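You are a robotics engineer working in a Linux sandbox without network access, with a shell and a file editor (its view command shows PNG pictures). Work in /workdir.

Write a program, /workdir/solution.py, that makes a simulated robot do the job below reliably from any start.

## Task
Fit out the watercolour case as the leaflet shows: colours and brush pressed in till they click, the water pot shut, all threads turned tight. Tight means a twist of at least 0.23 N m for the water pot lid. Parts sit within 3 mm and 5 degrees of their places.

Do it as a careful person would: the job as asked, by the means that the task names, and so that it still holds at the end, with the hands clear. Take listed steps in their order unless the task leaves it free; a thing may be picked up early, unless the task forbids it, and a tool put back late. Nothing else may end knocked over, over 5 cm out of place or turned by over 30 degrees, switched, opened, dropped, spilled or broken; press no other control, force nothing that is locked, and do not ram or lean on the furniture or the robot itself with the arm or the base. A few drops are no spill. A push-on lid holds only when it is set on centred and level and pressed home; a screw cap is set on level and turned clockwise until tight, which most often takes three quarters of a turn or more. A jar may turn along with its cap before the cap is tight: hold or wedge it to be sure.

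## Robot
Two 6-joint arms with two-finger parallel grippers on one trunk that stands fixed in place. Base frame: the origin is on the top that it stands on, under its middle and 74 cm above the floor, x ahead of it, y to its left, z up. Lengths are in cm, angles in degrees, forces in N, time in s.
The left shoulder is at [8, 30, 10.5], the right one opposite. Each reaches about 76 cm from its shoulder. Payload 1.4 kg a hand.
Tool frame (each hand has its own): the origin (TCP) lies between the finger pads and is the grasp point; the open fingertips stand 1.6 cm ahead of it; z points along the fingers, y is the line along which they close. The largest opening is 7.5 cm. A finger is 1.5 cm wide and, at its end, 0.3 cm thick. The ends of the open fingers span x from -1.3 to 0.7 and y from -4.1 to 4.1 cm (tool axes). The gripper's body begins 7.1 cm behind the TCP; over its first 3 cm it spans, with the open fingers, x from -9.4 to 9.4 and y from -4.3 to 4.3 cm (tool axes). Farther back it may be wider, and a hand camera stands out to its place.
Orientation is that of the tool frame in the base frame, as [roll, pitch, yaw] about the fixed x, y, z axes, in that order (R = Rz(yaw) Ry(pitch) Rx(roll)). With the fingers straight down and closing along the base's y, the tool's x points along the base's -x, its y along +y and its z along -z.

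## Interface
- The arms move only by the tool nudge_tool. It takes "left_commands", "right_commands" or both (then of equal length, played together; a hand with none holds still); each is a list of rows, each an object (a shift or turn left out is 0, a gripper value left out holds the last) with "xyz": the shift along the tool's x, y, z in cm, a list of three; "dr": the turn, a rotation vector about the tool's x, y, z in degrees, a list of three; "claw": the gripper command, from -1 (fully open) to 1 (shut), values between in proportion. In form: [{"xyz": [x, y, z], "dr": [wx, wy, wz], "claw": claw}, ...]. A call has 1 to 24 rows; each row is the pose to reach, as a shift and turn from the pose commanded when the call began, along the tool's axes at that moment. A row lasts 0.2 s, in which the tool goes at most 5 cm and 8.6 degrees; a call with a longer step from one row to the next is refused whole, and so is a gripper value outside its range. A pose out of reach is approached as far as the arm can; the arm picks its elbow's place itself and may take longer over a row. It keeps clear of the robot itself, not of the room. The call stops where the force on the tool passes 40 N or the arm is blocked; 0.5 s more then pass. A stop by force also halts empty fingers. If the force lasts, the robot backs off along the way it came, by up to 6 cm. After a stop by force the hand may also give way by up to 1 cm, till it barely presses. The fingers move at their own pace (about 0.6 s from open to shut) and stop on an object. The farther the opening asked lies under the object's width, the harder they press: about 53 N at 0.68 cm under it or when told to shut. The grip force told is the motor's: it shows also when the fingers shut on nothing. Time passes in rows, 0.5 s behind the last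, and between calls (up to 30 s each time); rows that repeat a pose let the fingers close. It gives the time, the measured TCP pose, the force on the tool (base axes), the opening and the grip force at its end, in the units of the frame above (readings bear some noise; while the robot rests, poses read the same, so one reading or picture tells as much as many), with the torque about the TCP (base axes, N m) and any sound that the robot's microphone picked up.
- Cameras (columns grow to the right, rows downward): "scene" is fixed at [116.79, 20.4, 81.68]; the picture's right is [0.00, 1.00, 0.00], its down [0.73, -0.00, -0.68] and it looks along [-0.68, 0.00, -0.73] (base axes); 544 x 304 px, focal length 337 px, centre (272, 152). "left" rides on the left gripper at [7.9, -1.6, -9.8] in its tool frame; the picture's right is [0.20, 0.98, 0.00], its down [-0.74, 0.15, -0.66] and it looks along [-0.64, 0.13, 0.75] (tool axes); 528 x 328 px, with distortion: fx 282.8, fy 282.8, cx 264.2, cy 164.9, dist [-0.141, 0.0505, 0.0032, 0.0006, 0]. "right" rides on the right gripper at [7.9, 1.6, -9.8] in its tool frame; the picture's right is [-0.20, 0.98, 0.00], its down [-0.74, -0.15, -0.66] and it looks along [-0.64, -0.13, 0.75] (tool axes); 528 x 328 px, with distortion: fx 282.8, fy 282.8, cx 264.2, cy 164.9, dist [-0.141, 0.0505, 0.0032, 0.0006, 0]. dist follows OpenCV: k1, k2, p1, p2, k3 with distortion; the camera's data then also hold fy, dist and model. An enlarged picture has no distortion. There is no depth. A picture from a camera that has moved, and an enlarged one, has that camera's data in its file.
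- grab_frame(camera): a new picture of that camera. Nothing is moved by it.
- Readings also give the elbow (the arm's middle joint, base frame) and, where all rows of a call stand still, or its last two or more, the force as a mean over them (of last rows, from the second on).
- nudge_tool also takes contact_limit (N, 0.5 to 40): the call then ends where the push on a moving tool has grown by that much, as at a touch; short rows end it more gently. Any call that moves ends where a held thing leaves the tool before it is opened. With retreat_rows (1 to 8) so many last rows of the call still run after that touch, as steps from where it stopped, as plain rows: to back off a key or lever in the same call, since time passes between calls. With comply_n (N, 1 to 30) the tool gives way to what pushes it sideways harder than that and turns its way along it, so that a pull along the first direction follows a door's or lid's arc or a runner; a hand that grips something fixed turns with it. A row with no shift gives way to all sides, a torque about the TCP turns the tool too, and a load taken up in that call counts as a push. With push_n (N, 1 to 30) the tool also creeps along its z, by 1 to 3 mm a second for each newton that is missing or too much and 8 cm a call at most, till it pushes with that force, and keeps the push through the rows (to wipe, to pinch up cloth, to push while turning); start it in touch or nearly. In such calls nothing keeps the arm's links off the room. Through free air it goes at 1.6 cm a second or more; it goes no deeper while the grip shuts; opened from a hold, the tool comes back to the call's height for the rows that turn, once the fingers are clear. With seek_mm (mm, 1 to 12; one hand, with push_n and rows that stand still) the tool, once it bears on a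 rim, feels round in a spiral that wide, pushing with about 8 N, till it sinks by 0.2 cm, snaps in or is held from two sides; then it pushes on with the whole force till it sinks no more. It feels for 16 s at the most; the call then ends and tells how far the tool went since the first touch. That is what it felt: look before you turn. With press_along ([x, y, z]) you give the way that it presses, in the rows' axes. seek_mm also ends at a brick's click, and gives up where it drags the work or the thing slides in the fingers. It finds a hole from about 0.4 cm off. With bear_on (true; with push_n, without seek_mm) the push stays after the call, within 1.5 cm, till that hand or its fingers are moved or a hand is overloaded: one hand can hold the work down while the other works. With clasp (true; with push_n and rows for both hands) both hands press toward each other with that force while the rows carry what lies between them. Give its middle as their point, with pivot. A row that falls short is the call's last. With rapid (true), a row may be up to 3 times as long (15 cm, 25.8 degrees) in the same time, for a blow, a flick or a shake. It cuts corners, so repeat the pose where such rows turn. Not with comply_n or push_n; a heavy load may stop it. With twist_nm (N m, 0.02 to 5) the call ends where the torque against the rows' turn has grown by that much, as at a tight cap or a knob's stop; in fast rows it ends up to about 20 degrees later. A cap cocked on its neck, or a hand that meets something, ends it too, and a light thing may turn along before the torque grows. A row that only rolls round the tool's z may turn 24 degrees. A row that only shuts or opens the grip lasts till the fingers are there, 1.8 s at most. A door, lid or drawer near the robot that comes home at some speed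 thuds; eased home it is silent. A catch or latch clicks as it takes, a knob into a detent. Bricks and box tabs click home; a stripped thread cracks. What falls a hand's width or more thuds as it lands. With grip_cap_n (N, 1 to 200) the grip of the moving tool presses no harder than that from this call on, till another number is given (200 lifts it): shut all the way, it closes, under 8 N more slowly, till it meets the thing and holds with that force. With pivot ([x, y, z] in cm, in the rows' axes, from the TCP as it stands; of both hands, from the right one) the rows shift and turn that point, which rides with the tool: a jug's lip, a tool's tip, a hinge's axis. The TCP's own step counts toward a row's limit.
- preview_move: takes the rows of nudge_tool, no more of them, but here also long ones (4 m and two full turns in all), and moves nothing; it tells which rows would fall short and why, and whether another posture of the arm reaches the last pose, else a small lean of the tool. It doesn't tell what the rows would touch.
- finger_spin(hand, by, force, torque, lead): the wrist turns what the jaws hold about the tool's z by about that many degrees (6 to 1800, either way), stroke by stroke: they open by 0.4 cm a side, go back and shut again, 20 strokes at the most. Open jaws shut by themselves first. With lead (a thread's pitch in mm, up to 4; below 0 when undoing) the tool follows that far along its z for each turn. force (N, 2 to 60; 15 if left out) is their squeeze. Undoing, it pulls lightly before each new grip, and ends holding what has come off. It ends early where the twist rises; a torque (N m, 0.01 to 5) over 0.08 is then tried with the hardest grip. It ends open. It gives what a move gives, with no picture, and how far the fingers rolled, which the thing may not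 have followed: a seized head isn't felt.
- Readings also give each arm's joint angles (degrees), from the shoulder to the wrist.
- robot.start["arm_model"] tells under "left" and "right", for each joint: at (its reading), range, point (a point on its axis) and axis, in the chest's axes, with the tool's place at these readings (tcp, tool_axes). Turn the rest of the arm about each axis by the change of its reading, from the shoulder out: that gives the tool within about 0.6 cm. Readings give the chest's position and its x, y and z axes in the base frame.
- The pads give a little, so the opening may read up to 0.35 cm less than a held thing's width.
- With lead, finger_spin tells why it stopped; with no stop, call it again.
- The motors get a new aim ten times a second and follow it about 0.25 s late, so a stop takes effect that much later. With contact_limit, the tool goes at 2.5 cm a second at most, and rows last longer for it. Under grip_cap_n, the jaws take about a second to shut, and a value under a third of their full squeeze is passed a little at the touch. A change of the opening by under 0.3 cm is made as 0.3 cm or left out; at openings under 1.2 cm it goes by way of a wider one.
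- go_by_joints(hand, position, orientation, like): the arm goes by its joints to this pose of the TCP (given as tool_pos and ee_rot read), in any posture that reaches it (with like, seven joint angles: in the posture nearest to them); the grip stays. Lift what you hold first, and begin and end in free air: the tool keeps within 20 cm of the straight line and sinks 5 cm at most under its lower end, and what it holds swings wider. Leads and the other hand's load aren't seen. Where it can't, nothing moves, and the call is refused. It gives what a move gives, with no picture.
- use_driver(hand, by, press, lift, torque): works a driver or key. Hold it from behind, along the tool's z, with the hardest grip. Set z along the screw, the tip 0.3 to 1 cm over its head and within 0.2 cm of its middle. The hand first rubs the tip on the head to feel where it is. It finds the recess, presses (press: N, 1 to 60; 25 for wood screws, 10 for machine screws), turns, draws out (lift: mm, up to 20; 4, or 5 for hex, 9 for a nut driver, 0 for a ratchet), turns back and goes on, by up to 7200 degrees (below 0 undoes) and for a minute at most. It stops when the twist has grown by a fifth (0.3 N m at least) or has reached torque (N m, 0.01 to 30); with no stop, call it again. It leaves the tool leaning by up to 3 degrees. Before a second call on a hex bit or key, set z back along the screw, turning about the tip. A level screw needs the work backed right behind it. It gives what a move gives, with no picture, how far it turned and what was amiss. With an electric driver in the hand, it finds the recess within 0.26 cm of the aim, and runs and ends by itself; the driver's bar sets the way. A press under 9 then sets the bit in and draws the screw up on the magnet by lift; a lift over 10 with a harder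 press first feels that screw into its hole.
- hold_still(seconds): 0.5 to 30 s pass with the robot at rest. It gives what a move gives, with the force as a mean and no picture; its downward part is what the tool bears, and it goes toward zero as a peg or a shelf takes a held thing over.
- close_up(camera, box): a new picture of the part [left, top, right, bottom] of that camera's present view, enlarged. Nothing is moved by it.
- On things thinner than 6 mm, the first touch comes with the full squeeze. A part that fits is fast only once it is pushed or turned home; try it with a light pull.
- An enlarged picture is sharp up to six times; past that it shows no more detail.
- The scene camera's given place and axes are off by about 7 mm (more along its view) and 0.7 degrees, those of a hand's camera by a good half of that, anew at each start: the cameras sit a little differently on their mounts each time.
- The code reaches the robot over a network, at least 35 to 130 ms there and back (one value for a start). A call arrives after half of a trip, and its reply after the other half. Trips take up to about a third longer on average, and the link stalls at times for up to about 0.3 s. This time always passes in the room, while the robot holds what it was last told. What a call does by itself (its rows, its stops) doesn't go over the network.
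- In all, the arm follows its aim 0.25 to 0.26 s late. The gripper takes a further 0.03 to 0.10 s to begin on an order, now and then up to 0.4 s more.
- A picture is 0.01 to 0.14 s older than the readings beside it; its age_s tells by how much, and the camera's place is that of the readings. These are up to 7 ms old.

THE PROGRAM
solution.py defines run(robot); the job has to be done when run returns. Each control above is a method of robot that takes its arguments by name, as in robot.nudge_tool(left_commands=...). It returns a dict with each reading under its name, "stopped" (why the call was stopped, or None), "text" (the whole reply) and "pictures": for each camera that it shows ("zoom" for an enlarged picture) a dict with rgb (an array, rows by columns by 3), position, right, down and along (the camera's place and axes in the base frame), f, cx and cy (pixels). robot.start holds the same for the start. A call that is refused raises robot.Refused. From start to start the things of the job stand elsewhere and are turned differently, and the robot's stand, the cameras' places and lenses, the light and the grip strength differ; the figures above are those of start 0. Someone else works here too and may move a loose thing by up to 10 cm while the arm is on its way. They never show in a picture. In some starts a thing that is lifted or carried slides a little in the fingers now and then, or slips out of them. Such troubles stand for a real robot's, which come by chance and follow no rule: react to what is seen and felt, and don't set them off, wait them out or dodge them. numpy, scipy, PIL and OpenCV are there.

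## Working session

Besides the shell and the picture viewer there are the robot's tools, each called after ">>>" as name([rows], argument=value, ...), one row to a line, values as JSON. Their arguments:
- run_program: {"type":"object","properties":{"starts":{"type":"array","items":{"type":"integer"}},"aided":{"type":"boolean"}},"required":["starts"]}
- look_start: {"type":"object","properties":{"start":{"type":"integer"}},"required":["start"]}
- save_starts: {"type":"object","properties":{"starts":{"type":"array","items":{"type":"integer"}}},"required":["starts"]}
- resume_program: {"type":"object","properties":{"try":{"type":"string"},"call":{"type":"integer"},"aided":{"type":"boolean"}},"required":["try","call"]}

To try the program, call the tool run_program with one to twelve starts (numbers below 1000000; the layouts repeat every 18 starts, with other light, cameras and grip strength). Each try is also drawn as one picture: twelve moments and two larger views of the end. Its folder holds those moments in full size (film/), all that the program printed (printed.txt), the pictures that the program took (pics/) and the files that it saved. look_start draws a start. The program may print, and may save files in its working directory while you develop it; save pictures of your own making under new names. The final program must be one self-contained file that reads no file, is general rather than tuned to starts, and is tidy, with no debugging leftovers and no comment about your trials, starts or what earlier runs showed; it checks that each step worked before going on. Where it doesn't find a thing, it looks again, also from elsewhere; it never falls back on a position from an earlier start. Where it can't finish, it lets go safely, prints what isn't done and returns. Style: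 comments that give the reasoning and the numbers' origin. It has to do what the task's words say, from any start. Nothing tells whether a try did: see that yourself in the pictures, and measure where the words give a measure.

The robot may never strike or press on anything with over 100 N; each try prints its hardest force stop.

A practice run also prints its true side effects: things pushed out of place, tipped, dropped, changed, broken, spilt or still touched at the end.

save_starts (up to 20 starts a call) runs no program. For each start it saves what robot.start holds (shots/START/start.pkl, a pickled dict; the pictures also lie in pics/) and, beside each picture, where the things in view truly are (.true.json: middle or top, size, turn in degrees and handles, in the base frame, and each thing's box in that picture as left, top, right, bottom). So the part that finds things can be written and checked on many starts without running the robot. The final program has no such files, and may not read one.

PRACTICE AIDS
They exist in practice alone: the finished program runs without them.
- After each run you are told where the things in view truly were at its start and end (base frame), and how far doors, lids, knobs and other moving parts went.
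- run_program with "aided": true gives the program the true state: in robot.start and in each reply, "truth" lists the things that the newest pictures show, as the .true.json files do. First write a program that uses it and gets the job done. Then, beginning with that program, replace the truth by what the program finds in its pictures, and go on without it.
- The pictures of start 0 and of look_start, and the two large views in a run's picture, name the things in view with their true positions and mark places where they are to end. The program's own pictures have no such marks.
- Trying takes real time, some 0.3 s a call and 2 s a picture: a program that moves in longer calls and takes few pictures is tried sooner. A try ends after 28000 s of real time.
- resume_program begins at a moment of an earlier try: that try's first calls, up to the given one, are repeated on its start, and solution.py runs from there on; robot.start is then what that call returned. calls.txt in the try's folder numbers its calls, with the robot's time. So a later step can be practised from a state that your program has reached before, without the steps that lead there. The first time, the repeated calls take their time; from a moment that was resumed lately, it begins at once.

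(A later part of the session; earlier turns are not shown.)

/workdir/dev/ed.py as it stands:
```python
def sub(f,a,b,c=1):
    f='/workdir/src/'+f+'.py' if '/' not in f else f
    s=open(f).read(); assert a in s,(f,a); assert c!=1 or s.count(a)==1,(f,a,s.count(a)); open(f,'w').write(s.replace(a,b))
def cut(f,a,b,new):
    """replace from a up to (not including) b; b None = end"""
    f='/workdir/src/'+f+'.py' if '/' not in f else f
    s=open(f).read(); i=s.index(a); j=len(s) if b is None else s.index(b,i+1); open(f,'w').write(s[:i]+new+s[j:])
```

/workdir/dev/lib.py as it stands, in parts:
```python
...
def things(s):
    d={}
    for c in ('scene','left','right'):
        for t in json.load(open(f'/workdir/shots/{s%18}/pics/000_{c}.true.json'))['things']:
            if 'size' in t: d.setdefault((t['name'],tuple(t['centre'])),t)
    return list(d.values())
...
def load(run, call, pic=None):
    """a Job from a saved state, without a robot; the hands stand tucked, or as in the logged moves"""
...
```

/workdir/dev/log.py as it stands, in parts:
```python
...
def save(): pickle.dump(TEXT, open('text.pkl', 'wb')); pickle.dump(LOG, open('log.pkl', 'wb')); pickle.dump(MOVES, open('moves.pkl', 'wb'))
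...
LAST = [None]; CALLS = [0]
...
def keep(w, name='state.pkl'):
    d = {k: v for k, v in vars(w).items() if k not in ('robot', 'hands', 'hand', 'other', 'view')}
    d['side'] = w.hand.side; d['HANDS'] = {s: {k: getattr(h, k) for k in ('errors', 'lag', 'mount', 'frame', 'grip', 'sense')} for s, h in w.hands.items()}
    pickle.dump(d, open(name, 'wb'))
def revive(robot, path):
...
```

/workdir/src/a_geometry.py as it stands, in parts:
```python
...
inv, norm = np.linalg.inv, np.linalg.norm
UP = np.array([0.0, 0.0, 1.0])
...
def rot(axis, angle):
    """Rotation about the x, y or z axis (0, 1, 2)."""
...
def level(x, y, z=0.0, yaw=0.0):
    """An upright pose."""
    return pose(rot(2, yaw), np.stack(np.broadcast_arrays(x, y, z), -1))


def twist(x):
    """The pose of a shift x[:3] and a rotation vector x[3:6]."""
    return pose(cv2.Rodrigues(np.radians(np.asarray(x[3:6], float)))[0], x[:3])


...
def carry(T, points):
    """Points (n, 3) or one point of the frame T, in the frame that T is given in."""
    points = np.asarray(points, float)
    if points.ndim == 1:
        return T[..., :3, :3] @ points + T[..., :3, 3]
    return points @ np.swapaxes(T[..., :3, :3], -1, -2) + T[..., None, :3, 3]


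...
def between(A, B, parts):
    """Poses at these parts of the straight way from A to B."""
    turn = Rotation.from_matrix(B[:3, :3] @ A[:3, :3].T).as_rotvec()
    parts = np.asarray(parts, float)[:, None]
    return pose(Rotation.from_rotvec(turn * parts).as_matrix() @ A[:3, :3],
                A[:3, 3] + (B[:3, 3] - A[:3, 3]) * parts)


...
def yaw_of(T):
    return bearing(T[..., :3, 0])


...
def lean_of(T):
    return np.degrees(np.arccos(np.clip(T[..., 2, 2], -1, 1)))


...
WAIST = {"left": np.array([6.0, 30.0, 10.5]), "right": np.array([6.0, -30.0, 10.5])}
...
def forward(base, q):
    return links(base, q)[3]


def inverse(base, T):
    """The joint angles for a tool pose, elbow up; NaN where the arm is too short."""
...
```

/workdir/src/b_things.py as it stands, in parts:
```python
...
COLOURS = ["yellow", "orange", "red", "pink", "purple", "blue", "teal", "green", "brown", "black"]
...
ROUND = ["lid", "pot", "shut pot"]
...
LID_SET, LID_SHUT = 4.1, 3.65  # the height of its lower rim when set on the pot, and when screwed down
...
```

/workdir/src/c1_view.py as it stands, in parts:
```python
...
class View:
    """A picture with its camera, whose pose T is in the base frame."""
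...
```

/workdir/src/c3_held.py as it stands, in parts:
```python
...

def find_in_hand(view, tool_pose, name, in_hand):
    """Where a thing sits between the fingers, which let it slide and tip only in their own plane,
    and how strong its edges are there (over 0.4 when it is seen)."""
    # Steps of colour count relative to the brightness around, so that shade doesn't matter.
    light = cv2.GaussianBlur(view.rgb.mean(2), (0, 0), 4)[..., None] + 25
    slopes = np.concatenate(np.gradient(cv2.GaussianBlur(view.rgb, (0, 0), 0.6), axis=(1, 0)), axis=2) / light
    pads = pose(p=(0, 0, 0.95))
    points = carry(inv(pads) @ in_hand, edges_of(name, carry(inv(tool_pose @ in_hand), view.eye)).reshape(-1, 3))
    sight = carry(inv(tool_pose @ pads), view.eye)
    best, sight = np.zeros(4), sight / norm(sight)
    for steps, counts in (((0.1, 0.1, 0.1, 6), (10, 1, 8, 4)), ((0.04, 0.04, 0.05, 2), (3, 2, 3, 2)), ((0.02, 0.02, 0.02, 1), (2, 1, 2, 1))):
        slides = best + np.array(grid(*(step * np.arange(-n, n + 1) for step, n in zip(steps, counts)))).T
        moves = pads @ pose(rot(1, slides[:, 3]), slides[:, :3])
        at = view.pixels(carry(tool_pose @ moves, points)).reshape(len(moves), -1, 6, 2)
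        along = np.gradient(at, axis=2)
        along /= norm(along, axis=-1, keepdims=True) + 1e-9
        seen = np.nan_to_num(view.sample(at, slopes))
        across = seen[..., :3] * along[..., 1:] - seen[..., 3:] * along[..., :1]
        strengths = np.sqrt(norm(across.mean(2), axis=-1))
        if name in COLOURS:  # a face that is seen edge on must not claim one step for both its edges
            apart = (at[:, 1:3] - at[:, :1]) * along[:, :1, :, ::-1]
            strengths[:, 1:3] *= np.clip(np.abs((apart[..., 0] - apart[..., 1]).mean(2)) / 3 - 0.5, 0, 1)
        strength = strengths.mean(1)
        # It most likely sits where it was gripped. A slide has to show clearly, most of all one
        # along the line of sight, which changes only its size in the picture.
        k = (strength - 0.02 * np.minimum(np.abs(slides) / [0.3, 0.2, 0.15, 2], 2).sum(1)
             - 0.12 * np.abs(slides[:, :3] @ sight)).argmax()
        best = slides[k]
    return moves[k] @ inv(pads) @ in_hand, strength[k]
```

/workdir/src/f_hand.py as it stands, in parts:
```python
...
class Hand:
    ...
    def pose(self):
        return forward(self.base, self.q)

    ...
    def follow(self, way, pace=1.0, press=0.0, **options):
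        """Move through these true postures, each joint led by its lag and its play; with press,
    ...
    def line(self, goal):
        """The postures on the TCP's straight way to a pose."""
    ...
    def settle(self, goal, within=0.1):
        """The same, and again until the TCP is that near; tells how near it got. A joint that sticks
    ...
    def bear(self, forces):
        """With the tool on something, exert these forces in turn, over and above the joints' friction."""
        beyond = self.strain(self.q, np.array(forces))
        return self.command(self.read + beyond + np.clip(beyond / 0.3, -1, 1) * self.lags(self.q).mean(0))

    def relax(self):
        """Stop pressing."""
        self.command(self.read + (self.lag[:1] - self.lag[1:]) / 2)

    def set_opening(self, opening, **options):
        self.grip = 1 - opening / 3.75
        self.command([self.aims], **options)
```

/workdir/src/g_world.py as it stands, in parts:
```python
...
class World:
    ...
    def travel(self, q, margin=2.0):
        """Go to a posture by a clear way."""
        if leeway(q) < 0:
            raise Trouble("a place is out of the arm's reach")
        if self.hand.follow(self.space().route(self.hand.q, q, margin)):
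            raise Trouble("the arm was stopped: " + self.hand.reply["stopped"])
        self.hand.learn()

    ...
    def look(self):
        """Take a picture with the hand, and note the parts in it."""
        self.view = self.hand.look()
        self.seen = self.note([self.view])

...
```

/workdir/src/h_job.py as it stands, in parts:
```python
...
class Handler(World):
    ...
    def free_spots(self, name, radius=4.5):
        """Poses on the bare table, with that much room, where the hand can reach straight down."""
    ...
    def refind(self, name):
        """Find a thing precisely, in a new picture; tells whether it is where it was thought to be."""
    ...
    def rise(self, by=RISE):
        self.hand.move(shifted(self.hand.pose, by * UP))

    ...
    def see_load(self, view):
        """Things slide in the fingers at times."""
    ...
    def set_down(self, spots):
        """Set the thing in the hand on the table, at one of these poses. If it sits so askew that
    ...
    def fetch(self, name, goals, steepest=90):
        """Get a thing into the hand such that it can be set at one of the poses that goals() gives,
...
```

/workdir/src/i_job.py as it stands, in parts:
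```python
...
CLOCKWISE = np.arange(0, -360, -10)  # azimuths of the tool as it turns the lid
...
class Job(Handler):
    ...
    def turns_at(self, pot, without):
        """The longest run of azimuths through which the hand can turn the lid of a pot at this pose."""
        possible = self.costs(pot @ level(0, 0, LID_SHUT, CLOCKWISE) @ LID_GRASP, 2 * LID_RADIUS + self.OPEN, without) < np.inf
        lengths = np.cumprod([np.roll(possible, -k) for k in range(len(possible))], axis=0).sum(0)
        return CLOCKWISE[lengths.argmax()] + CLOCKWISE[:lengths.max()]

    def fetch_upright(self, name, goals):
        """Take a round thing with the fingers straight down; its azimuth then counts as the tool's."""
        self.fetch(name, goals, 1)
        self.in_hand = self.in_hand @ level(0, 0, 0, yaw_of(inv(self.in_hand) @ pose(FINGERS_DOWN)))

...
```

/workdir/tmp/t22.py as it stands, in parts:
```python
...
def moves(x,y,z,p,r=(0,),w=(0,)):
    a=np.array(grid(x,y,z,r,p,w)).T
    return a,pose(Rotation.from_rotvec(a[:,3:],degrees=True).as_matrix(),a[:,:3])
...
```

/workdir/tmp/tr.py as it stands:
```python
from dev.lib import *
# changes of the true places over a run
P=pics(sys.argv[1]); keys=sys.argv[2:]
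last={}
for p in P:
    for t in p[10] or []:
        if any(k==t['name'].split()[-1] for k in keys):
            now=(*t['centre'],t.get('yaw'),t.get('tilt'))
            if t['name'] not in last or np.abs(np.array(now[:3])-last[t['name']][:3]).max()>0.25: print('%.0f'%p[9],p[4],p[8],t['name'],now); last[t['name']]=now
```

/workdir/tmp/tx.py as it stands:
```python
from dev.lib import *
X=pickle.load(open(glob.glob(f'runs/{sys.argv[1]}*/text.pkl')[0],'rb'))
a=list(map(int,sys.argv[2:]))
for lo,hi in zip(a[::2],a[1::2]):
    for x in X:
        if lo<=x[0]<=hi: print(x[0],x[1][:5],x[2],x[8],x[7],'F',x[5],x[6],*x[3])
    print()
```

View /workdir/tmp/a.png

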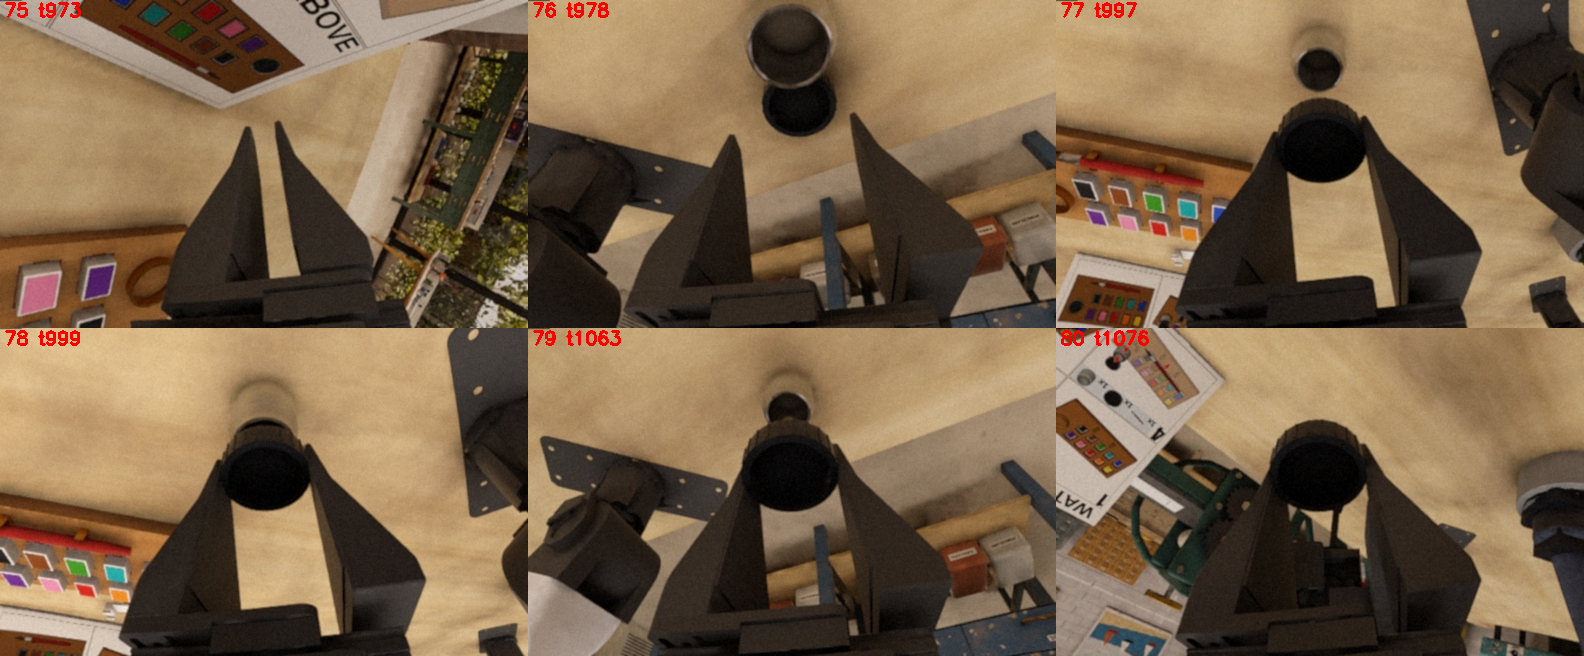

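```bash
cd /workdir && cat > dev/e22.py <<'EOF'

def set_lid_on(self, azimuth, lean=10, out=0.45, back=0.3):
    hand, seat = self.hand, level(*self.things["pot"][:2, 3], LID_SET, azimuth)
    def leaning(out, rise): return seat @ twist([out, 0, rise, 0, lean, 0]) @ inv(self.in_hand)
    hand.settle(leaning(out, 1.0), 0.1)
    hand.follow(hand.line(leaning(out, 0.15)), 0.15); z1 = (hand.pose @ self.in_hand)[2, 3]
    hand.follow(inverse(hand.base, between(leaning(out, 0.25), leaning(-back, 0), np.linspace(0.2, 1, 5))), 0.06, 3); z2 = (hand.pose @ self.in_hand)[2, 3]
    p2 = carry(inv(seat), (hand.pose @ self.in_hand)[:3, 3])
    hand.follow(hand.line(level(*(hand.pose @ self.in_hand)[:2, 3], LID_SET, azimuth) @ inv(self.in_hand)), 0.3, 4); z3 = (hand.pose @ self.in_hand)[2, 3]
    hand.bear([-6 * UP]); z4 = (hand.pose @ self.in_hand)[2, 3]
    print(' z %.2f %.2f %.2f %.2f' % (z1, z2, z3, z4), p2[:2], end='')
def tr():
    d = {t['name']: t for t in LAST[0]}; l, p = d['water pot lid'], d['water pot']
    return np.array(l['centre']) - p['centre'], l['tilt'], p['tilt'], p['centre']
def run_down(self, azimuths): raise SystemExit
def run(robot):
    w = revive(robot, '/workdir/runs/047_start68/state_0401.pkl')
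    try:
        spots = w.free_spots("pot"); w.fetch("pot", lambda: spots); w.set_down(spots)
        w.fetch_upright("lid", lambda: level(*w.things["pot"][:2, 3], LID_SET, CLOCKWISE[::3]))
        keep(w, 'held.pkl'); print('HELD', CALLS[0])
        az = w.turns_at(level(*w.things["pot"][:2, 3]), ["pot", "lid"])[1]
        for e in [(0, 0), (0.2, 0), (-0.2, 0), (0, 0.2), (0, -0.2), (0.15, 0.15), (-0.15, -0.15), (0, 0)]:
            hand = w.hand
            w.travel(inverse(hand.base, level(*w.things["pot"][:2, 3], 11.5, az) @ inv(w.in_hand)))
            w.refind('pot'); w.see_load(w.view); p0 = tr()[3]
            w.things['pot'] = w.things['pot'] @ pose(p=rot(2, az - yaw_of(w.things['pot'])) @ [*e, 0])
            print('\n', e, end='')
            set_lid_on(w, az)
            hand.look(); print(' true', *tr()[:3], 'pot moved', np.array(tr()[3]) - p0, end='')
            hand.relax(); w.rise(3); hand.look()
            if tr()[3][2] > 2.5: print('POT CAME'); break
    finally: keep(w); save()
EOF
./mk dev/log.py dev/e22.py
```

```text
(no output)
```

>>> resume_program(try="047_start68", call=401, aided=true)

```text
start 68: the program ran to its end; ended at 695 s after 143 calls; force stops 0; side effects: pancase lid is still touched; picture: runs/048_start68/film.png
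truly, at the start (base frame, cm): watercolour case middle [48.3, -39.6, 1.5], turned -48.0 degrees; water pot middle [69.9, -42.1, 2.2], turned -45.0 degrees; watercolour block middle [31.2, -30.9, 0.8], turned -80.0 degrees; watercolour block middle [30.2, -12.7, 0.8], turned -6.0 degrees; watercolour block middle [34.7, -20.0, 0.8], turned -26.0 degrees; watercolour block middle [51.4, -60.3, 0.8], turned -49.0 degrees; watercolour block middle [44.4, -18.4, 0.8], turned -45.0 degrees; watercolour block middle [66.0, -68.0, 0.8], turned -73.0 degrees; watercolour block middle [22.1, -29.2, 0.8], turned -45.0 degrees; watercolour block middle [35.9, -27.4, 0.8], turned -63.0 degrees; watercolour block middle [47.3, -58.2, 0.8], turned -48.0 degrees; watercolour block middle [18.8, -25.4, 0.8], turned -49.0 degrees; water pot lid middle [61.8, -53.0, 0.7], turned 128.0 degrees; travel brush middle [54.0, -25.1, 1.8], turned -38.0 degrees; etching press drive gear middle [51.1, 29.8, 7.0], turned to 0.0 degrees (shut 0.0, open 360.0); etching press roller middle [66.2, 45.0, 16.3], turned to 0.0 degrees (shut 0.0, open 360.0)
truly, at the end (base frame, cm): watercolour case middle [48.2, -39.8, 1.5], turned -48.0 degrees; water pot middle [32.0, -47.8, 2.2], turned 17.0 degrees; watercolour block middle [44.2, -28.7, 1.9], turned -48.0 degrees; watercolour block middle [46.8, -31.6, 1.9], turned -48.0 degrees; watercolour block middle [49.4, -34.5, 1.9], turned -48.0 degrees; watercolour block middle [52.1, -37.4, 1.9], turned -48.0 degrees; watercolour block middle [54.7, -40.3, 1.9], turned -48.0 degrees; watercolour block middle [40.4, -32.2, 1.9], turned -48.0 degrees; watercolour block middle [43.0, -35.1, 1.9], turned -48.0 degrees; watercolour block middle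 [45.6, -38.0, 1.9], turned -48.0 degrees; watercolour block middle [48.2, -40.9, 1.9], turned -49.0 degrees; watercolour block middle [50.8, -43.8, 1.9], turned -48.0 degrees; water pot lid middle [32.1, -47.6, 8.3], turned -71.0 degrees; travel brush middle [44.0, -43.4, 2.7], turned -48.0 degrees; brush rest middle [53.5, -24.7, 0.9], turned -38.0 degrees; etching press drive gear middle [51.1, 29.8, 7.0], turned to 0.0 degrees (shut 0.0, open 360.0)
truly, parts that move: etching press drive gear turns from 0 (shut) to 360 (open) degrees: 0 at the start, 0 to 0 on the way, 0 at the end; etching press roller turns from 0 (shut) to 360 (open) degrees: 0 at the start, 0 to 0 on the way, 0 at the end
 . 0 pick r66 t50 . 11 set_down pot . 19 pick r61 t35 . 24 pick r61 t45 . 35 set_down lid . 42 pick r31 t0HELD 49
  . slid 51 lid [ 0.03  0.   -0.01 -0.    6.    0.  ]

 (0, 0) z 4.37 4.29 4.51 4.50 [-0.09  0.02] true [0.2 0.3 3. ] 5 2 pot moved [-0.1 -0.5  0.1]
 (0.2, 0) z 4.37 4.27 4.54 4.45 [ 0.18 -0.04] true [0.4 0.5 3.1] 5 1 pot moved [ 0.  -0.1  0. ]
 (-0.2, 0) z 4.36 4.31 4.52 4.46 [-0.08  0.07] true [0.1 0.  3. ] 5 4 pot moved [-0.1 -0.4  0.1]
 (0, 0.2) z 4.39 4.31 4.52 4.46 [-0.08 -0.14] true [0.  0.1 2.9] 5 4 pot moved [-0.1 -0.2  0.1]
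 (0, -0.2) z 4.41 4.32 4.50 4.46 [0.01 0.01] true [0.4 0.1 2.9] 4 3 pot moved [-0.1 -0.3  0.1]
 (0.15, 0.15) z 4.37 4.30 4.51 4.47 [ 0.1  -0.05] true [0.1 0.3 2.9] 4 3 pot moved [-0.1 -0.2  0.1]
 (-0.15, -0.15) z 4.35 4.25 4.51 4.46 [0.2  0.15] true [0.2 0.2 2.9] 5 2 pot moved [ 0.  -0.2  0.1]
 (0, 0) z 4.36 4.27 4.51 4.46 [ 0.07 -0.02] true [0.2 0.3 2.9] 4 3 pot moved [-0.1 -0.3  0.1]
```

```bash
cd /workdir && tail -3 runs/048_start68/calls.txt && sed -n 448,451p runs/048_start68/calls.txt && cat > dev/e22.py <<'EOF'

def set_lid_on(self, azimuth, lean=20, out=0.5, back=0.2, more=0.15, dz=-0.05):
    hand, seat = self.hand, level(*self.things["pot"][:2, 3], LID_SET, azimuth)
    def leaning(out, rise, lean): return seat @ pose(rot(1, lean), np.stack(np.broadcast_arrays(1.8 + out, 0, rise), -1)) @ level(-1.8, 0) @ inv(self.in_hand)
    def at(): return carry(inv(seat), carry(hand.pose @ self.in_hand, [1.8, 0, 0])) - [1.8, 0, 0]
    hand.settle(leaning(out, 0.9, lean), 0.12)
    hand.follow(hand.line(leaning(out, dz, lean)), 0.15); p1 = at()
    hand.follow(hand.line(leaning(-back, dz, lean)), 0.08); p2 = at()
    part = np.linspace(0.1, 1, 10)
    hand.follow(inverse(hand.base, leaning(-back - more * part, dz, lean * (1 - part))), 0.25); p3 = at()
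    hand.bear([-6 * UP]); z4 = (hand.pose @ self.in_hand)[2, 3]
    print(p1, p2, p3, 'z %.2f' % z4, end='')
def tr():
    d = {t['name']: t for t in LAST[0]}; l, p = d['water pot lid'], d['water pot']
    return np.array(l['centre']) - p['centre'], l['tilt'], p['tilt'], p['centre']
def run(robot):
    w = revive(robot, '/workdir/runs/048_start68/held.pkl')
    try:
        az = w.turns_at(level(*w.things["pot"][:2, 3]), ["pot", "lid"])[1]
        for e in [(0, 0), (0.2, 0), (-0.2, 0), (0, 0.2), (0, -0.2), (0.15, 0.15), (-0.15, -0.15), (0, 0)]:
            hand = w.hand
            w.travel(inverse(hand.base, level(*w.things["pot"][:2, 3], 11.5, az) @ inv(w.in_hand)))
            w.refind('pot'); p0 = tr()[3]
            w.things['pot'] = w.things['pot'] @ pose(p=rot(2, az - yaw_of(w.things['pot'])) @ [*e, 0])
            print('\n', e, end='')
            set_lid_on(w, az)
            hand.look(); print(' true', *tr()[:3], 'pot moved', np.array(tr()[3]) - p0, end='')
            hand.relax(); w.rise(3); hand.look()
            if tr()[3][2] > 2.5: print('POT CAME'); break
    finally: keep(w); save()
EOF
./mk dev/log.py dev/e22.py; grep -n "grab_frame" runs/048_start68/calls.txt | sed -n '/^4[4-6][0-9]:/p'
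```

```text
542 693.5 s nudge_tool
543 694.7 s nudge_tool
544 694.8 s grab_frame
448 595.1 s preview_move
449 595.2 s grab_frame
450 596.5 s nudge_tool
451 597.5 s nudge_tool
442:442 585.2 s grab_frame
449:449 595.2 s grab_frame
455:455 604.5 s grab_frame
461:461 612.0 s grab_frame
464:464 614.1 s grab_frame
466:466 615.4 s grab_frame
```

>>> resume_program(try="048_start68", call=453, aided=true)

```text
start 68: the program ran to its end; ended at 619 s after 16 calls; force stops 0; side effects: pancase lid is still touched; picture: runs/049_start68/film.png
truly, at the start (base frame, cm): watercolour case middle [48.3, -39.6, 1.5], turned -48.0 degrees; water pot middle [69.9, -42.1, 2.2], turned -45.0 degrees; watercolour block middle [31.2, -30.9, 0.8], turned -80.0 degrees; watercolour block middle [30.2, -12.7, 0.8], turned -6.0 degrees; watercolour block middle [34.7, -20.0, 0.8], turned -26.0 degrees; watercolour block middle [51.4, -60.3, 0.8], turned -49.0 degrees; watercolour block middle [44.4, -18.4, 0.8], turned -45.0 degrees; watercolour block middle [66.0, -68.0, 0.8], turned -73.0 degrees; watercolour block middle [22.1, -29.2, 0.8], turned -45.0 degrees; watercolour block middle [35.9, -27.4, 0.8], turned -63.0 degrees; watercolour block middle [47.3, -58.2, 0.8], turned -48.0 degrees; watercolour block middle [18.8, -25.4, 0.8], turned -49.0 degrees; water pot lid middle [61.8, -53.0, 0.7], turned 128.0 degrees; travel brush middle [54.0, -25.1, 1.8], turned -38.0 degrees; etching press drive gear middle [51.1, 29.8, 7.0], turned to 0.0 degrees (shut 0.0, open 360.0); etching press roller middle [66.2, 45.0, 16.3], turned to 0.0 degrees (shut 0.0, open 360.0)
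truly, at the end (base frame, cm): watercolour case middle [48.2, -39.8, 1.5], turned -48.0 degrees; water pot middle [32.4, -46.5, 5.4], turned 16.0 degrees; watercolour block middle [44.2, -28.7, 1.9], turned -48.0 degrees; watercolour block middle [46.8, -31.6, 1.9], turned -48.0 degrees; watercolour block middle [49.4, -34.5, 1.9], turned -48.0 degrees; watercolour block middle [52.1, -37.4, 1.9], turned -48.0 degrees; watercolour block middle [54.7, -40.3, 1.9], turned -48.0 degrees; watercolour block middle [40.4, -32.2, 1.9], turned -48.0 degrees; watercolour block middle [43.0, -35.1, 1.9], turned -48.0 degrees; watercolour block middle [45.6, -38.0, 1.9], turned -48.0 degrees; watercolour block middle [48.2, -40.9, 1.9], turned -49.0 degrees; watercolour block middle [50.8, -43.8, 1.9], turned -48.0 degrees; water pot lid middle [32.4, -46.5, 7.9], turned -72.0 degrees; travel brush middle [44.0, -43.4, 2.7], turned -48.0 degrees; brush rest middle [53.5, -24.7, 0.9], turned -38.0 degrees; etching press drive gear middle [51.1, 29.8, 7.0], turned to 0.0 degrees (shut 0.0, open 360.0)
truly, parts that move: etching press drive gear turns from 0 (shut) to 360 (open) degrees: 0 at the start, 0 to 0 on the way, 0 at the end; etching press roller turns from 0 (shut) to 360 (open) degrees: 0 at the start, 0 to 0 on the way, 0 at the end

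 (0, 0)[0.51 0.01 0.06] [-0.22 -0.03 -0.15] [-0.46 -0.01 -0.01] z 4.02 true [0.  0.  2.6] 1 1 pot moved [ 0.  -0.3  0. ]POT CAME
```

```bash
cd /workdir && cat > tmp/e.py <<'EOF'
import sys; sys.path.insert(0,'dev')
from ed import *
sub('dev/e22.py', '["pot", "lid"])[1]', '["pot", "lid"])[9]')
sub('dev/e22.py', '''            hand.relax(); w.rise(3); hand.look()
''', '''            way = level(*(hand.pose @ w.in_hand)[:3, 3], az + np.arange(10, 71, 10)) @ inv(w.in_hand)
            hand.follow(inverse(hand.base, way), press=10)
            hand.relax(); w.rise(3); hand.look()
''')
sub('dev/e22.py', '[(0, 0), (0.2, 0), (-0.2, 0), (0, 0.2), (0, -0.2), (0.15, 0.15), (-0.15, -0.15), (0, 0)]', '[(0.25, 0), (-0.25, 0), (0, 0.25), (0, -0.25), (0.2, 0.2), (-0.2, -0.2), (0.2, -0.2), (-0.2, 0.2), (0, 0.4), (0, -0.4)]')
EOF
./py tmp/e.py; ./mk dev/log.py dev/e22.py
```

```text
(no output)
```

>>> resume_program(try="048_start68", call=453, aided=true)

```text
start 68: the program ran to its end; ended at 640 s after 30 calls; force stops 0; side effects: pancase lid is still touched; picture: runs/050_start68/film.png
truly, at the start (base frame, cm): watercolour case middle [48.3, -39.6, 1.5], turned -48.0 degrees; water pot middle [69.9, -42.1, 2.2], turned -45.0 degrees; watercolour block middle [31.2, -30.9, 0.8], turned -80.0 degrees; watercolour block middle [30.2, -12.7, 0.8], turned -6.0 degrees; watercolour block middle [34.7, -20.0, 0.8], turned -26.0 degrees; watercolour block middle [51.4, -60.3, 0.8], turned -49.0 degrees; watercolour block middle [44.4, -18.4, 0.8], turned -45.0 degrees; watercolour block middle [66.0, -68.0, 0.8], turned -73.0 degrees; watercolour block middle [22.1, -29.2, 0.8], turned -45.0 degrees; watercolour block middle [35.9, -27.4, 0.8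], turned -63.0 degrees; watercolour block middle [47.3, -58.2, 0.8], turned -48.0 degrees; watercolour block middle [18.8, -25.4, 0.8], turned -49.0 degrees; water pot lid middle [61.8, -53.0, 0.7], turned 128.0 degrees; travel brush middle [54.0, -25.1, 1.8], turned -38.0 degrees; etching press drive gear middle [51.1, 29.8, 7.0], turned to 0.0 degrees (shut 0.0, open 360.0); etching press roller middle [66.2, 45.0, 16.3], turned to 0.0 degrees (shut 0.0, open 360.0)
truly, at the end (base frame, cm): watercolour case middle [48.2, -39.8, 1.5], turned -48.0 degrees; water pot middle [30.5, -46.3, 5.2], turned 143.0 degrees; watercolour block middle [44.2, -28.7, 1.9], turned -48.0 degrees; watercolour block middle [46.8, -31.6, 1.9], turned -48.0 degrees; watercolour block middle [49.4, -34.5, 1.9], turned -48.0 degrees; watercolour block middle [52.1, -37.4, 1.9], turned -48.0 degrees; watercolour block middle [54.7, -40.3, 1.9], turned -48.0 degrees; watercolour block middle [40.4, -32.2, 1.9], turned -48.0 degrees; watercolour block middle [43.0, -35.1, 1.9], turned -48.0 degrees; watercolour block middle [45.6, -38.0, 1.9], turned -48.0 degrees; watercolour block middle [48.2, -40.9, 1.9], turned -49.0 degrees; watercolour block middle [50.8, -43.8, 1.9], turned -48.0 degrees; water pot lid middle [30.6, -46.3, 7.7], turned -83.0 degrees; travel brush middle [44.0, -43.4, 2.7], turned -48.0 degrees; brush rest middle [53.5, -24.7, 0.9], turned -38.0 degrees; etching press drive gear middle [51.1, 29.8, 7.0], turned to 0.0 degrees (shut 0.0, open 360.0)
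truly, parts that move: etching press drive gear turns from 0 (shut) to 360 (open) degrees: 0 at the start, 0 to 0 on the way, 0 at the end; etching press roller turns from 0 (shut) to 360 (open) degrees: 0 at the start, 0 to 0 on the way, 0 at the end

 (0.25, 0)[ 0.51  0.08 -0.06] [-0.07  0.17 -0.  ] [-0.28  0.11  0.37] z 4.30 true [0.3 0.2 2.9] 0 0 pot moved [-0.1  0.   0. ]
 (-0.25, 0)[ 0.51 -0.04 -0.01] [-0.11  0.02 -0.12] [-0.5   0.09  0.02] z 3.92 true [ 0.  -0.1  2.5] 0 0 pot moved [-0.7  0.2  0. ]POT CAME
```

```bash
cd /workdir && cat > tmp/e.py <<'EOF'
import sys; sys.path.insert(0,'dev')
from ed import *
sub('dev/e22.py', '["pot", "lid"])[9]', '["pot", "lid"])[14]')
sub('dev/e22.py', 'np.arange(10, 71, 10)', 'np.arange(10, 131, 10)')
sub('dev/e22.py', 'press=10', 'press=22')
sub('dev/e22.py', 'back=0.2, more=0.15', 'back=0.6, more=0.3')
EOF
./py tmp/e.py; ./mk dev/log.py dev/e22.py
```

```text
(no output)
```

>>> resume_program(try="048_start68", call=453, aided=true)

```text
start 68: the program ran to its end; ended at 625 s after 18 calls; force stops 0; side effects: pancase lid is still touched; picture: runs/051_start68/film.png
truly, at the start (base frame, cm): watercolour case middle [48.3, -39.6, 1.5], turned -48.0 degrees; water pot middle [69.9, -42.1, 2.2], turned -45.0 degrees; watercolour block middle [31.2, -30.9, 0.8], turned -80.0 degrees; watercolour block middle [30.2, -12.7, 0.8], turned -6.0 degrees; watercolour block middle [34.7, -20.0, 0.8], turned -26.0 degrees; watercolour block middle [51.4, -60.3, 0.8], turned -49.0 degrees; watercolour block middle [44.4, -18.4, 0.8], turned -45.0 degrees; watercolour block middle [66.0, -68.0, 0.8], turned -73.0 degrees; watercolour block middle [22.1, -29.2, 0.8], turned -45.0 degrees;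 watercolour block middle [35.9, -27.4, 0.8], turned -63.0 degrees; watercolour block middle [47.3, -58.2, 0.8], turned -48.0 degrees; watercolour block middle [18.8, -25.4, 0.8], turned -49.0 degrees; water pot lid middle [61.8, -53.0, 0.7], turned 128.0 degrees; travel brush middle [54.0, -25.1, 1.8], turned -38.0 degrees; etching press drive gear middle [51.1, 29.8, 7.0], turned to 0.0 degrees (shut 0.0, open 360.0); etching press roller middle [66.2, 45.0, 16.3], turned to 0.0 degrees (shut 0.0, open 360.0)
truly, at the end (base frame, cm): watercolour case middle [48.2, -39.8, 1.5], turned -48.0 degrees; water pot middle [31.4, -45.5, 5.1], turned 140.0 degrees; watercolour block middle [44.2, -28.7, 1.9], turned -48.0 degrees; watercolour block middle [46.8, -31.6, 1.9], turned -48.0 degrees; watercolour block middle [49.4, -34.5, 1.9], turned -48.0 degrees; watercolour block middle [52.1, -37.4, 1.9], turned -48.0 degrees; watercolour block middle [54.7, -40.3, 1.9], turned -48.0 degrees; watercolour block middle [40.4, -32.2, 1.9], turned -48.0 degrees; watercolour block middle [43.0, -35.1, 1.9], turned -48.0 degrees; watercolour block middle [45.6, -38.0, 1.9], turned -48.0 degrees; watercolour block middle [48.2, -40.9, 1.9], turned -49.0 degrees; watercolour block middle [50.8, -43.8, 1.9], turned -48.0 degrees; water pot lid middle [31.4, -45.6, 7.7], turned -74.0 degrees; travel brush middle [44.0, -43.4, 2.7], turned -48.0 degrees; brush rest middle [53.5, -24.7, 0.9], turned -38.0 degrees; etching press drive gear middle [51.1, 29.8, 7.0], turned to 0.0 degrees (shut 0.0, open 360.0)
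truly, parts that move: etching press drive gear turns from 0 (shut) to 360 (open) degrees: 0 at the start, 0 to 0 on the way, 0 at the end; etching press roller turns from 0 (shut) to 360 (open) degrees: 0 at the start, 0 to 0 on the way, 0 at the end

 (0.25, 0)[ 0.56  0.03 -0.01] [-0.48 -0.08  0.  ] [-0.81  0.    0.06] z 3.90 true [0.  0.  2.5] 0 0 pot moved [0.  0.4 0. ]POT CAME
```

```bash
cd /workdir && cat > tmp/q32.py <<'EOF'
from dev.lib import *
src=open('src/c3_held.py').read()
alt={}
for nm,rep in (('old','[0.3, 0.2, 0.15, 2], 2)'),('a','[0.3, 0.2, 0.15, 1], [2, 2, 2, 4])'),('b','[0.3, 0.2, 0.15, 1], [2, 2, 2, 7])')):
    g=dict(globals()); exec(src.replace('[0.3, 0.2, 0.15, 2], 2)',rep),g); alt[nm]=g['find_in_hand']
for run in sorted(glob.glob('runs/04[1-7]*/log.pkl')):
    P=[p for p in pickle.load(open(run,'rb')) if p[0]=='pic' and p[8] in ROUND and p[10]]
    for p in P:
        if p[8]!='lid' or p[2][2,3]<10 or 'start68' in run and p[9]>640: continue
        tr={t['name']:t for t in p[10]}.get('water pot lid')
        if not tr: continue
        v=View(p[1]); s=''
        for nm,f in alt.items():
            ih,st=f(v,p[2],p[8],p[6]); T=p[2]@ih
            s+=' | %s lean %.0f %s %.2f'%(nm,lean_of(T),(carry(T,UP*.7)-tr['centre'])@p[2][:3,:3],st)
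        print(run[5:-8],'true',tr['tilt'],'prior %.0f'%lean_of(p[2]@p[6]),s)
EOF
./py tmp/q32.py
```

```text
041_start54 true 0 prior 0  | old lean 3 [-0.03 -0.08 -0.03] 0.73 | a lean 0 [-0.06 -0.08  0.05] 0.70 | b lean 0 [-0.06 -0.08  0.05] 0.70
041_start54 true 1 prior 0  | old lean 2 [-0.11  0.07  0.07] 0.62 | a lean 0 [-0.11  0.07  0.08] 0.60 | b lean 0 [-0.11  0.07  0.08] 0.60
042_start56 true 0 prior 0  | old lean 2 [-0.06  0.23  0.03] 0.60 | a lean 0 [-0.08  0.23  0.08] 0.59 | b lean 0 [-0.08  0.23  0.08] 0.59
042_start56 true 0 prior 1  | old lean 1 [-0.27 -0.16  0.17] 0.67 | a lean 1 [-0.27 -0.16  0.19] 0.66 | b lean 1 [-0.27 -0.16  0.19] 0.66
042_start61 true 1 prior 0  | old lean 5 [ 0.06 -0.04 -0.09] 0.77 | a lean 3 [ 0.04 -0.06 -0.03] 0.77 | b lean 3 [ 0.04 -0.06 -0.03] 0.77
042_start61 true 1 prior 1  | old lean 2 [-0.08  0.1   0.03] 0.75 | a lean 1 [-0.1   0.08  0.08] 0.73 | b lean 1 [-0.1   0.08  0.08] 0.73
044_start58 true 1 prior 1  | old lean 3 [-0.05  0.06 -0.03] 0.52 | a lean 1 [-0.07  0.04  0.02] 0.51 | b lean 1 [-0.07  0.04  0.02] 0.51
044_start64 true 1 prior 0  | old lean 1 [ 0.07 -0.16  0.03] 0.72 | a lean 0 [ 0.05 -0.16  0.07] 0.72 | b lean 0 [ 0.05 -0.16  0.07] 0.72
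044_start69 true 1 prior 0  | old lean 1 [-0.19  0.14  0.04] 0.80 | a lean 0 [-0.19  0.14  0.04] 0.79 | b lean 0 [-0.19  0.14  0.04] 0.79
045_start59 true 1 prior 0  | old lean 0 [ 0.01 -0.13  0.12] 0.62 | a lean 0 [ 0.01 -0.13  0.12] 0.62 | b lean 0 [ 0.01 -0.13  0.12] 0.62
045_start62 true 1 prior 0  | old lean 1 [-0.06 -0.09  0.08] 0.71 | a lean 0 [-0.07 -0.09  0.09] 0.69 | b lean 0 [-0.07 -0.09  0.09] 0.69
045_start65 true 1 prior 1  | old lean 2 [ 0.04 -0.06  0.03] 0.68 | a lean 1 [ 0.04 -0.06  0.03] 0.66 | b lean 1 [ 0.04 -0.06  0.03] 0.66
045_start84 true 1 prior 1  | old lean 5 [-0.01 -0.07  0.05] 0.67 | a lean 1 [-0.08 -0.07  0.18] 0.65 | b lean 1 [-0.08 -0.07  0.18] 0.65
047_start67 true 1 prior 1  | old lean 1 [-0.22  0.15  0.14] 0.63 | a lean 1 [-0.22  0.15  0.14] 0.63 | b lean 1 [-0.22  0.15  0.14] 0.63
047_start68 true 0 prior 0  | old lean 3 [ 0.21 -0.2   0.03] 0.60 | a lean 0 [ 0.18 -0.2   0.11] 0.58 | b lean 0 [ 0.18 -0.2   0.11] 0.58
047_start70 true 1 prior 1  | old lean 2 [ 0.05 -0.01  0.03] 0.73 | a lean 1 [ 0.03 -0.03  0.06] 0.72 | b lean 1 [ 0.03 -0.03  0.06] 0.72
047_start71 true 0 prior 1  | old lean 1 [ 0.02 -0.04  0.09] 0.61 | a lean 1 [ 0.02 -0.04  0.09] 0.61 | b lean 1 [ 0.02 -0.04  0.09] 0.61
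047_start71 true 16 prior 15  | old lean 15 [-0.1  -0.02  0.  ] 0.72 | a lean 15 [-0.1  -0.02  0.  ] 0.72 | b lean 15 [-0.1  -0.02  0.  ] 0.72
047_start71 true 1 prior 0  | old lean 0 [-0.06 -0.02  0.08] 0.70 | a lean 0 [-0.06 -0.02  0.08] 0.70 | b lean 0 [-0.06 -0.02  0.08] 0.70
```

```bash
cd /workdir && ./py tmp/tx.py 047_start70 557 592 | cut -c1-100 | grep -v grab;  ./py tmp/tx.py 047_start71 560 578 | cut -c1-100| grep -v grab; ./py tmp/tx.py 047_start71 597 608 | cut -c1-100| grep -v grab; ./py tmp/tr.py 047_start70 pot | tail -8;  ./py tmp/tr.py 047_start71 pot | tail -8
```

```text
557 go_by 707.2 reaches [ 51.36 -38.65  11.28] F [-1.0, 0.9, -0.6] 4.05
558 previ None hover [ 51.36 -38.65  11.28] F None None
560 nudge 709.7 follow [ 42.16 -32.    12.52] F [6.1, -1.5, 2.4] 4.05
562 nudge 711.8 follow [ 51.45 -38.51  11.18] F [-7.1, 1.2, -3.5] 4.05
563 previ None hover [ 51.45 -38.51  11.18] F None None
564 nudge 712.8 follow [ 51.47 -38.48   9.59] F [8.7, -1.9, 2.0] 4.05
565 nudge 713.8 follow [ 51.58 -38.46   9.66] F [-7.5, 2.0, -2.0] 4.05
566 nudge 714.9 follow [ 51.9  -38.33   9.79] F [-9.8, 0.7, -2.7] 4.05
567 nudge 715.9 follow [ 51.71 -38.62   8.27] F [8.9, -0.3, 1.7] 4.05
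568 nudge 716.8 follow [ 52.09 -38.39   8.8 ] F [1.6, -0.1, -2.8] 4.05
569 nudge 717.8 follow [ 52.05 -38.39   8.84] F [7.9, -0.3, 0.3] 4.05
570 nudge 718.8 follow [ 51.83 -38.36   8.58] F [5.2, -0.5, 0.9] 4.05
571 nudge 719.8 follow [ 52.14 -38.43   9.01] F [-4.2, 0.5, -3.4] 4.05
572 nudge 720.7 follow [ 52.01 -38.41   8.87] F [9.1, -2.1, 1.9] 4.05
574 nudge 722.0 follow [ 51.99 -38.39   8.81] F [1.6, 0.1, 0.6] 4.05
575 nudge 723.0 follow [ 51.73 -38.34   8.5 ] F [5.0, -0.8, 2.0] 4.05
576 nudge 724.0 follow [ 52.03 -38.41   8.85] F [-4.2, 1.0, -3.1] 4.05
577 nudge 724.9 follow [ 51.97 -38.39   8.8 ] F [4.3, -0.8, 1.7] 4.05
578 nudge 725.9 follow [ 51.98 -38.38   8.81] F [3.9, 0.2, 0.9] 4.05
580 nudge 727.2 follow [ 51.92 -38.38   8.71] F [3.6, 0.5, 0.8] 4.05
581 nudge 728.2 follow [ 51.87 -38.38   8.65] F [4.4, -0.8, 2.2] 4.05
582 nudge 729.1 follow [ 51.84 -38.37   8.63] F [-0.6, 0.2, -1.9] 4.05
583 nudge 730.1 follow [ 51.92 -38.38   8.7 ] F [-4.8, 1.4, -2.7] 4.05
585 nudge 731.8 follow [ 51.64 -38.33   8.01] F [6.7, -1.1, 4.0] 4.05
586 nudge 734.2 bear [ 51.63 -38.35   7.96] F [-0.4, 0.5, 8.4] 4.05
587 nudge 739.3 bear [ 51.64 -38.37   7.95] F [-1.1, -0.7, 8.8] 4.05
588 hold_ 740.4 attempt [ 51.65 -38.36   7.95] F [-1.7, -0.6, 8.0] 4.05
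589 go_by 741.2 command [ 51.65 -38.37   7.95] F [-0.3, -0.3, 3.0] 4.05
590 nudge 742.5 follow [ 51.71 -38.37  11.59] F [-10.0, 2.4, -4.9] 4.05
591 nudge 746.9 follow [ 32.37 -45.88   9.46] F [5.6, -0.9, 0.0] 4.05
592 previ None hover [ 32.37 -45.88   9.46] F None None

560 nudge 731.9 follow [ 41.1  -30.59  12.46] F [4.6, -0.3, 0.9] 4.1
562 nudge 735.2 follow [ 52.81 -37.96  11.07] F [-10.3, 1.4, -5.1] 4.1
563 previ None hover [ 52.81 -37.96  11.07] F None None
564 nudge 736.5 follow [ 52.73 -37.73  10.08] F [9.1, -2.7, 2.9] 4.1
565 nudge 737.6 follow [ 52.75 -37.72  10.04] F [10.1, -0.6, 2.8] 4.1
566 nudge 738.8 follow [ 52.67 -37.65   8.77] F [9.1, -0.8, 1.3] 4.1
567 nudge 739.9 follow [ 52.65 -37.84   8.62] F [-4.9, 1.2, -0.9] 4.1
568 nudge 740.9 follow [ 52.77 -37.82   8.37] F [-9.3, 0.9, -3.3] 4.1
569 nudge 741.9 follow [ 52.79 -37.8    9.01] F [0.7, -0.9, -3.1] 4.1
570 nudge 743.0 follow [ 52.8  -37.78   8.76] F [-8.9, 0.4, -2.5] 4.1
572 nudge 744.9 follow [ 52.52 -37.74   7.9 ] F [5.5, -0.7, 8.4] 4.1
573 nudge 747.4 bear [ 52.5  -37.75   7.85] F [-4.3, 0.7, 5.5] 4.1
574 nudge 752.6 bear [ 52.5  -37.78   7.86] F [5.0, -0.4, 11.6] 4.1
575 hold_ 753.7 attempt [ 52.49 -37.78   7.83] F [5.2, -1.0, 10.8] 4.1
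576 go_by 754.6 command [ 52.5  -37.77   7.91] F [0.0, 0.3, 2.8] 4.1
577 nudge 756.0 follow [ 52.78 -37.8   11.84] F [-8.8, 1.2, -3.5] 4.1
578 nudge 759.7 follow [ 32.55 -45.95   9.48] F [5.9, -0.9, 1.0] 4.1

598 nudge 785.1 follow [ 53.48 -37.96  11.6 ] F [-9.3, 2.2, -4.2] 4.06
599 previ None hover [ 53.48 -37.96  11.6 ] F None None
600 nudge 786.5 follow [ 52.96 -38.03   9.91] F [9.0, -1.2, 1.8] 4.06
601 nudge 787.5 follow [ 52.99 -37.98   8.75] F [8.8, -2.2, 1.0] 4.06
602 nudge 788.6 follow [ 53.06 -37.98   8.79] F [10.0, -1.5, 1.1] 4.06
603 nudge 789.6 follow [ 52.99 -37.95   8.95] F [9.9, -1.7, 1.3] 4.06
605 nudge 791.5 follow [ 53.1  -37.96   7.84] F [4.9, -0.8, 1.9] 4.06
606 nudge 794.0 bear [ 53.01 -37.94   7.07] F [2.2, -1.0, 6.7] 4.06
607 nudge 795.0 bear [ 52.96 -37.96   6.95] F [-2.6, 0.7, 8.1] 4.06
608 nudge 796.0 relax [ 53.   -38.     7.05] F [-3.6, 0.8, 0.5] 4.06

721 seat_pot shut pot water pot (52.5, -38.3, 5.7, -125.0, 1)
730 seat_pot shut pot water pot (52.3, -38.3, 5.4, -125.0, 1)
747 seat_pot shut pot water pot (32.2, -46.2, 6.2, 127.0, 1)
758 seat_pot None water pot (32.1, -46.0, 2.2, 127.0, 0)
770 seat_pot shut pot water pot (51.7, -37.9, 7.6, 86.0, 2)
772 seat_pot shut pot water pot (42.2, -31.9, 9.8, 106.0, 5)
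779 seat_pot shut pot water pot (52.4, -38.5, 5.5, 85.0, 0)
788 seat_pot None water pot (52.4, -38.5, 3.8, 85.0, 0)
732 seat_pot shut pot water pot (42.4, -29.5, 9.7, 56.0, 35)
743 seat_pot shut pot water pot (53.1, -38.0, 5.6, 102.0, 0)
760 seat_pot shut pot water pot (32.5, -46.2, 6.2, 20.0, 1)
771 seat_pot None water pot (32.3, -46.1, 2.2, 21.0, 0)
780 seat_pot shut pot water pot (53.2, -37.6, 7.9, 12.0, 0)
783 seat_pot shut pot water pot (41.5, -31.8, 9.4, 29.0, 6)
790 seat_pot shut pot water pot (53.2, -38.0, 5.5, 12.0, 0)
799 seat_pot None water pot (53.3, -38.0, 3.8, 12.0, 0)
```

```bash
cd /workdir && cat > tmp/q33.py <<'EOF'
from dev.lib import *
rows=[]
for run in sorted(glob.glob('runs/04[4-7]*/moves.pkl')):
    if '046' in run: continue
    M=pickle.load(open(run,'rb')); T=pickle.load(open(run.replace('moves','text'),'rb'))
    for i,m in enumerate(M):
        if m['by']!='lay_in': continue
        B=pose(p=WAIST[m['side']])
        d=(forward(B,m['read'])-forward(B,m['before']))[:3,3]
        rev=(np.sign(m['sense'])!=np.sign(m['sense0']))&(np.abs(m['sense0'])>0.3)
        k=next(j for j,t in enumerate(T) if t[2]==m['t'])
        n=0; snap=False
        for t in T[k:k+9]:
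            if t[8]=='set_opening': break
            n+=1
            if any('snap' in h for h in t[3]): snap=True; break
        rows.append((norm(d[:2]),rev[1:4].sum(),rev.sum(),snap,m['held'] in COLOURS,n,d[2]))
R=np.array(rows,float); R=R[R[:,4]>0]
print(len(R),'snap',R[:,3].mean())
for r in range(4):
    S=R[R[:,1]==r]
    if len(S): print(r,len(S),'dev rms %.2f max %.2f'%(np.sqrt((S[:,0]**2).mean()),S[:,0].max()),'snap %.2f'%S[:,3].mean())
for lo,hi in ((0,.1),(.1,.2),(.2,.3),(.3,9)):
    S=R[(R[:,0]>=lo)&(R[:,0]<hi)]; print(lo,len(S),'snap %.2f'%S[:,3].mean())
EOF
./py tmp/q33.py
```

```text
124 snap 0.8790322580645161
0 32 dev rms 0.15 max 0.36 snap 0.88
1 48 dev rms 0.13 max 0.35 snap 0.85
2 35 dev rms 0.18 max 0.33 snap 0.91
3 9 dev rms 0.17 max 0.27 snap 0.89
0 56 snap 0.88
0.1 47 snap 0.91
0.2 15 snap 0.93
0.3 6 snap 0.50
```

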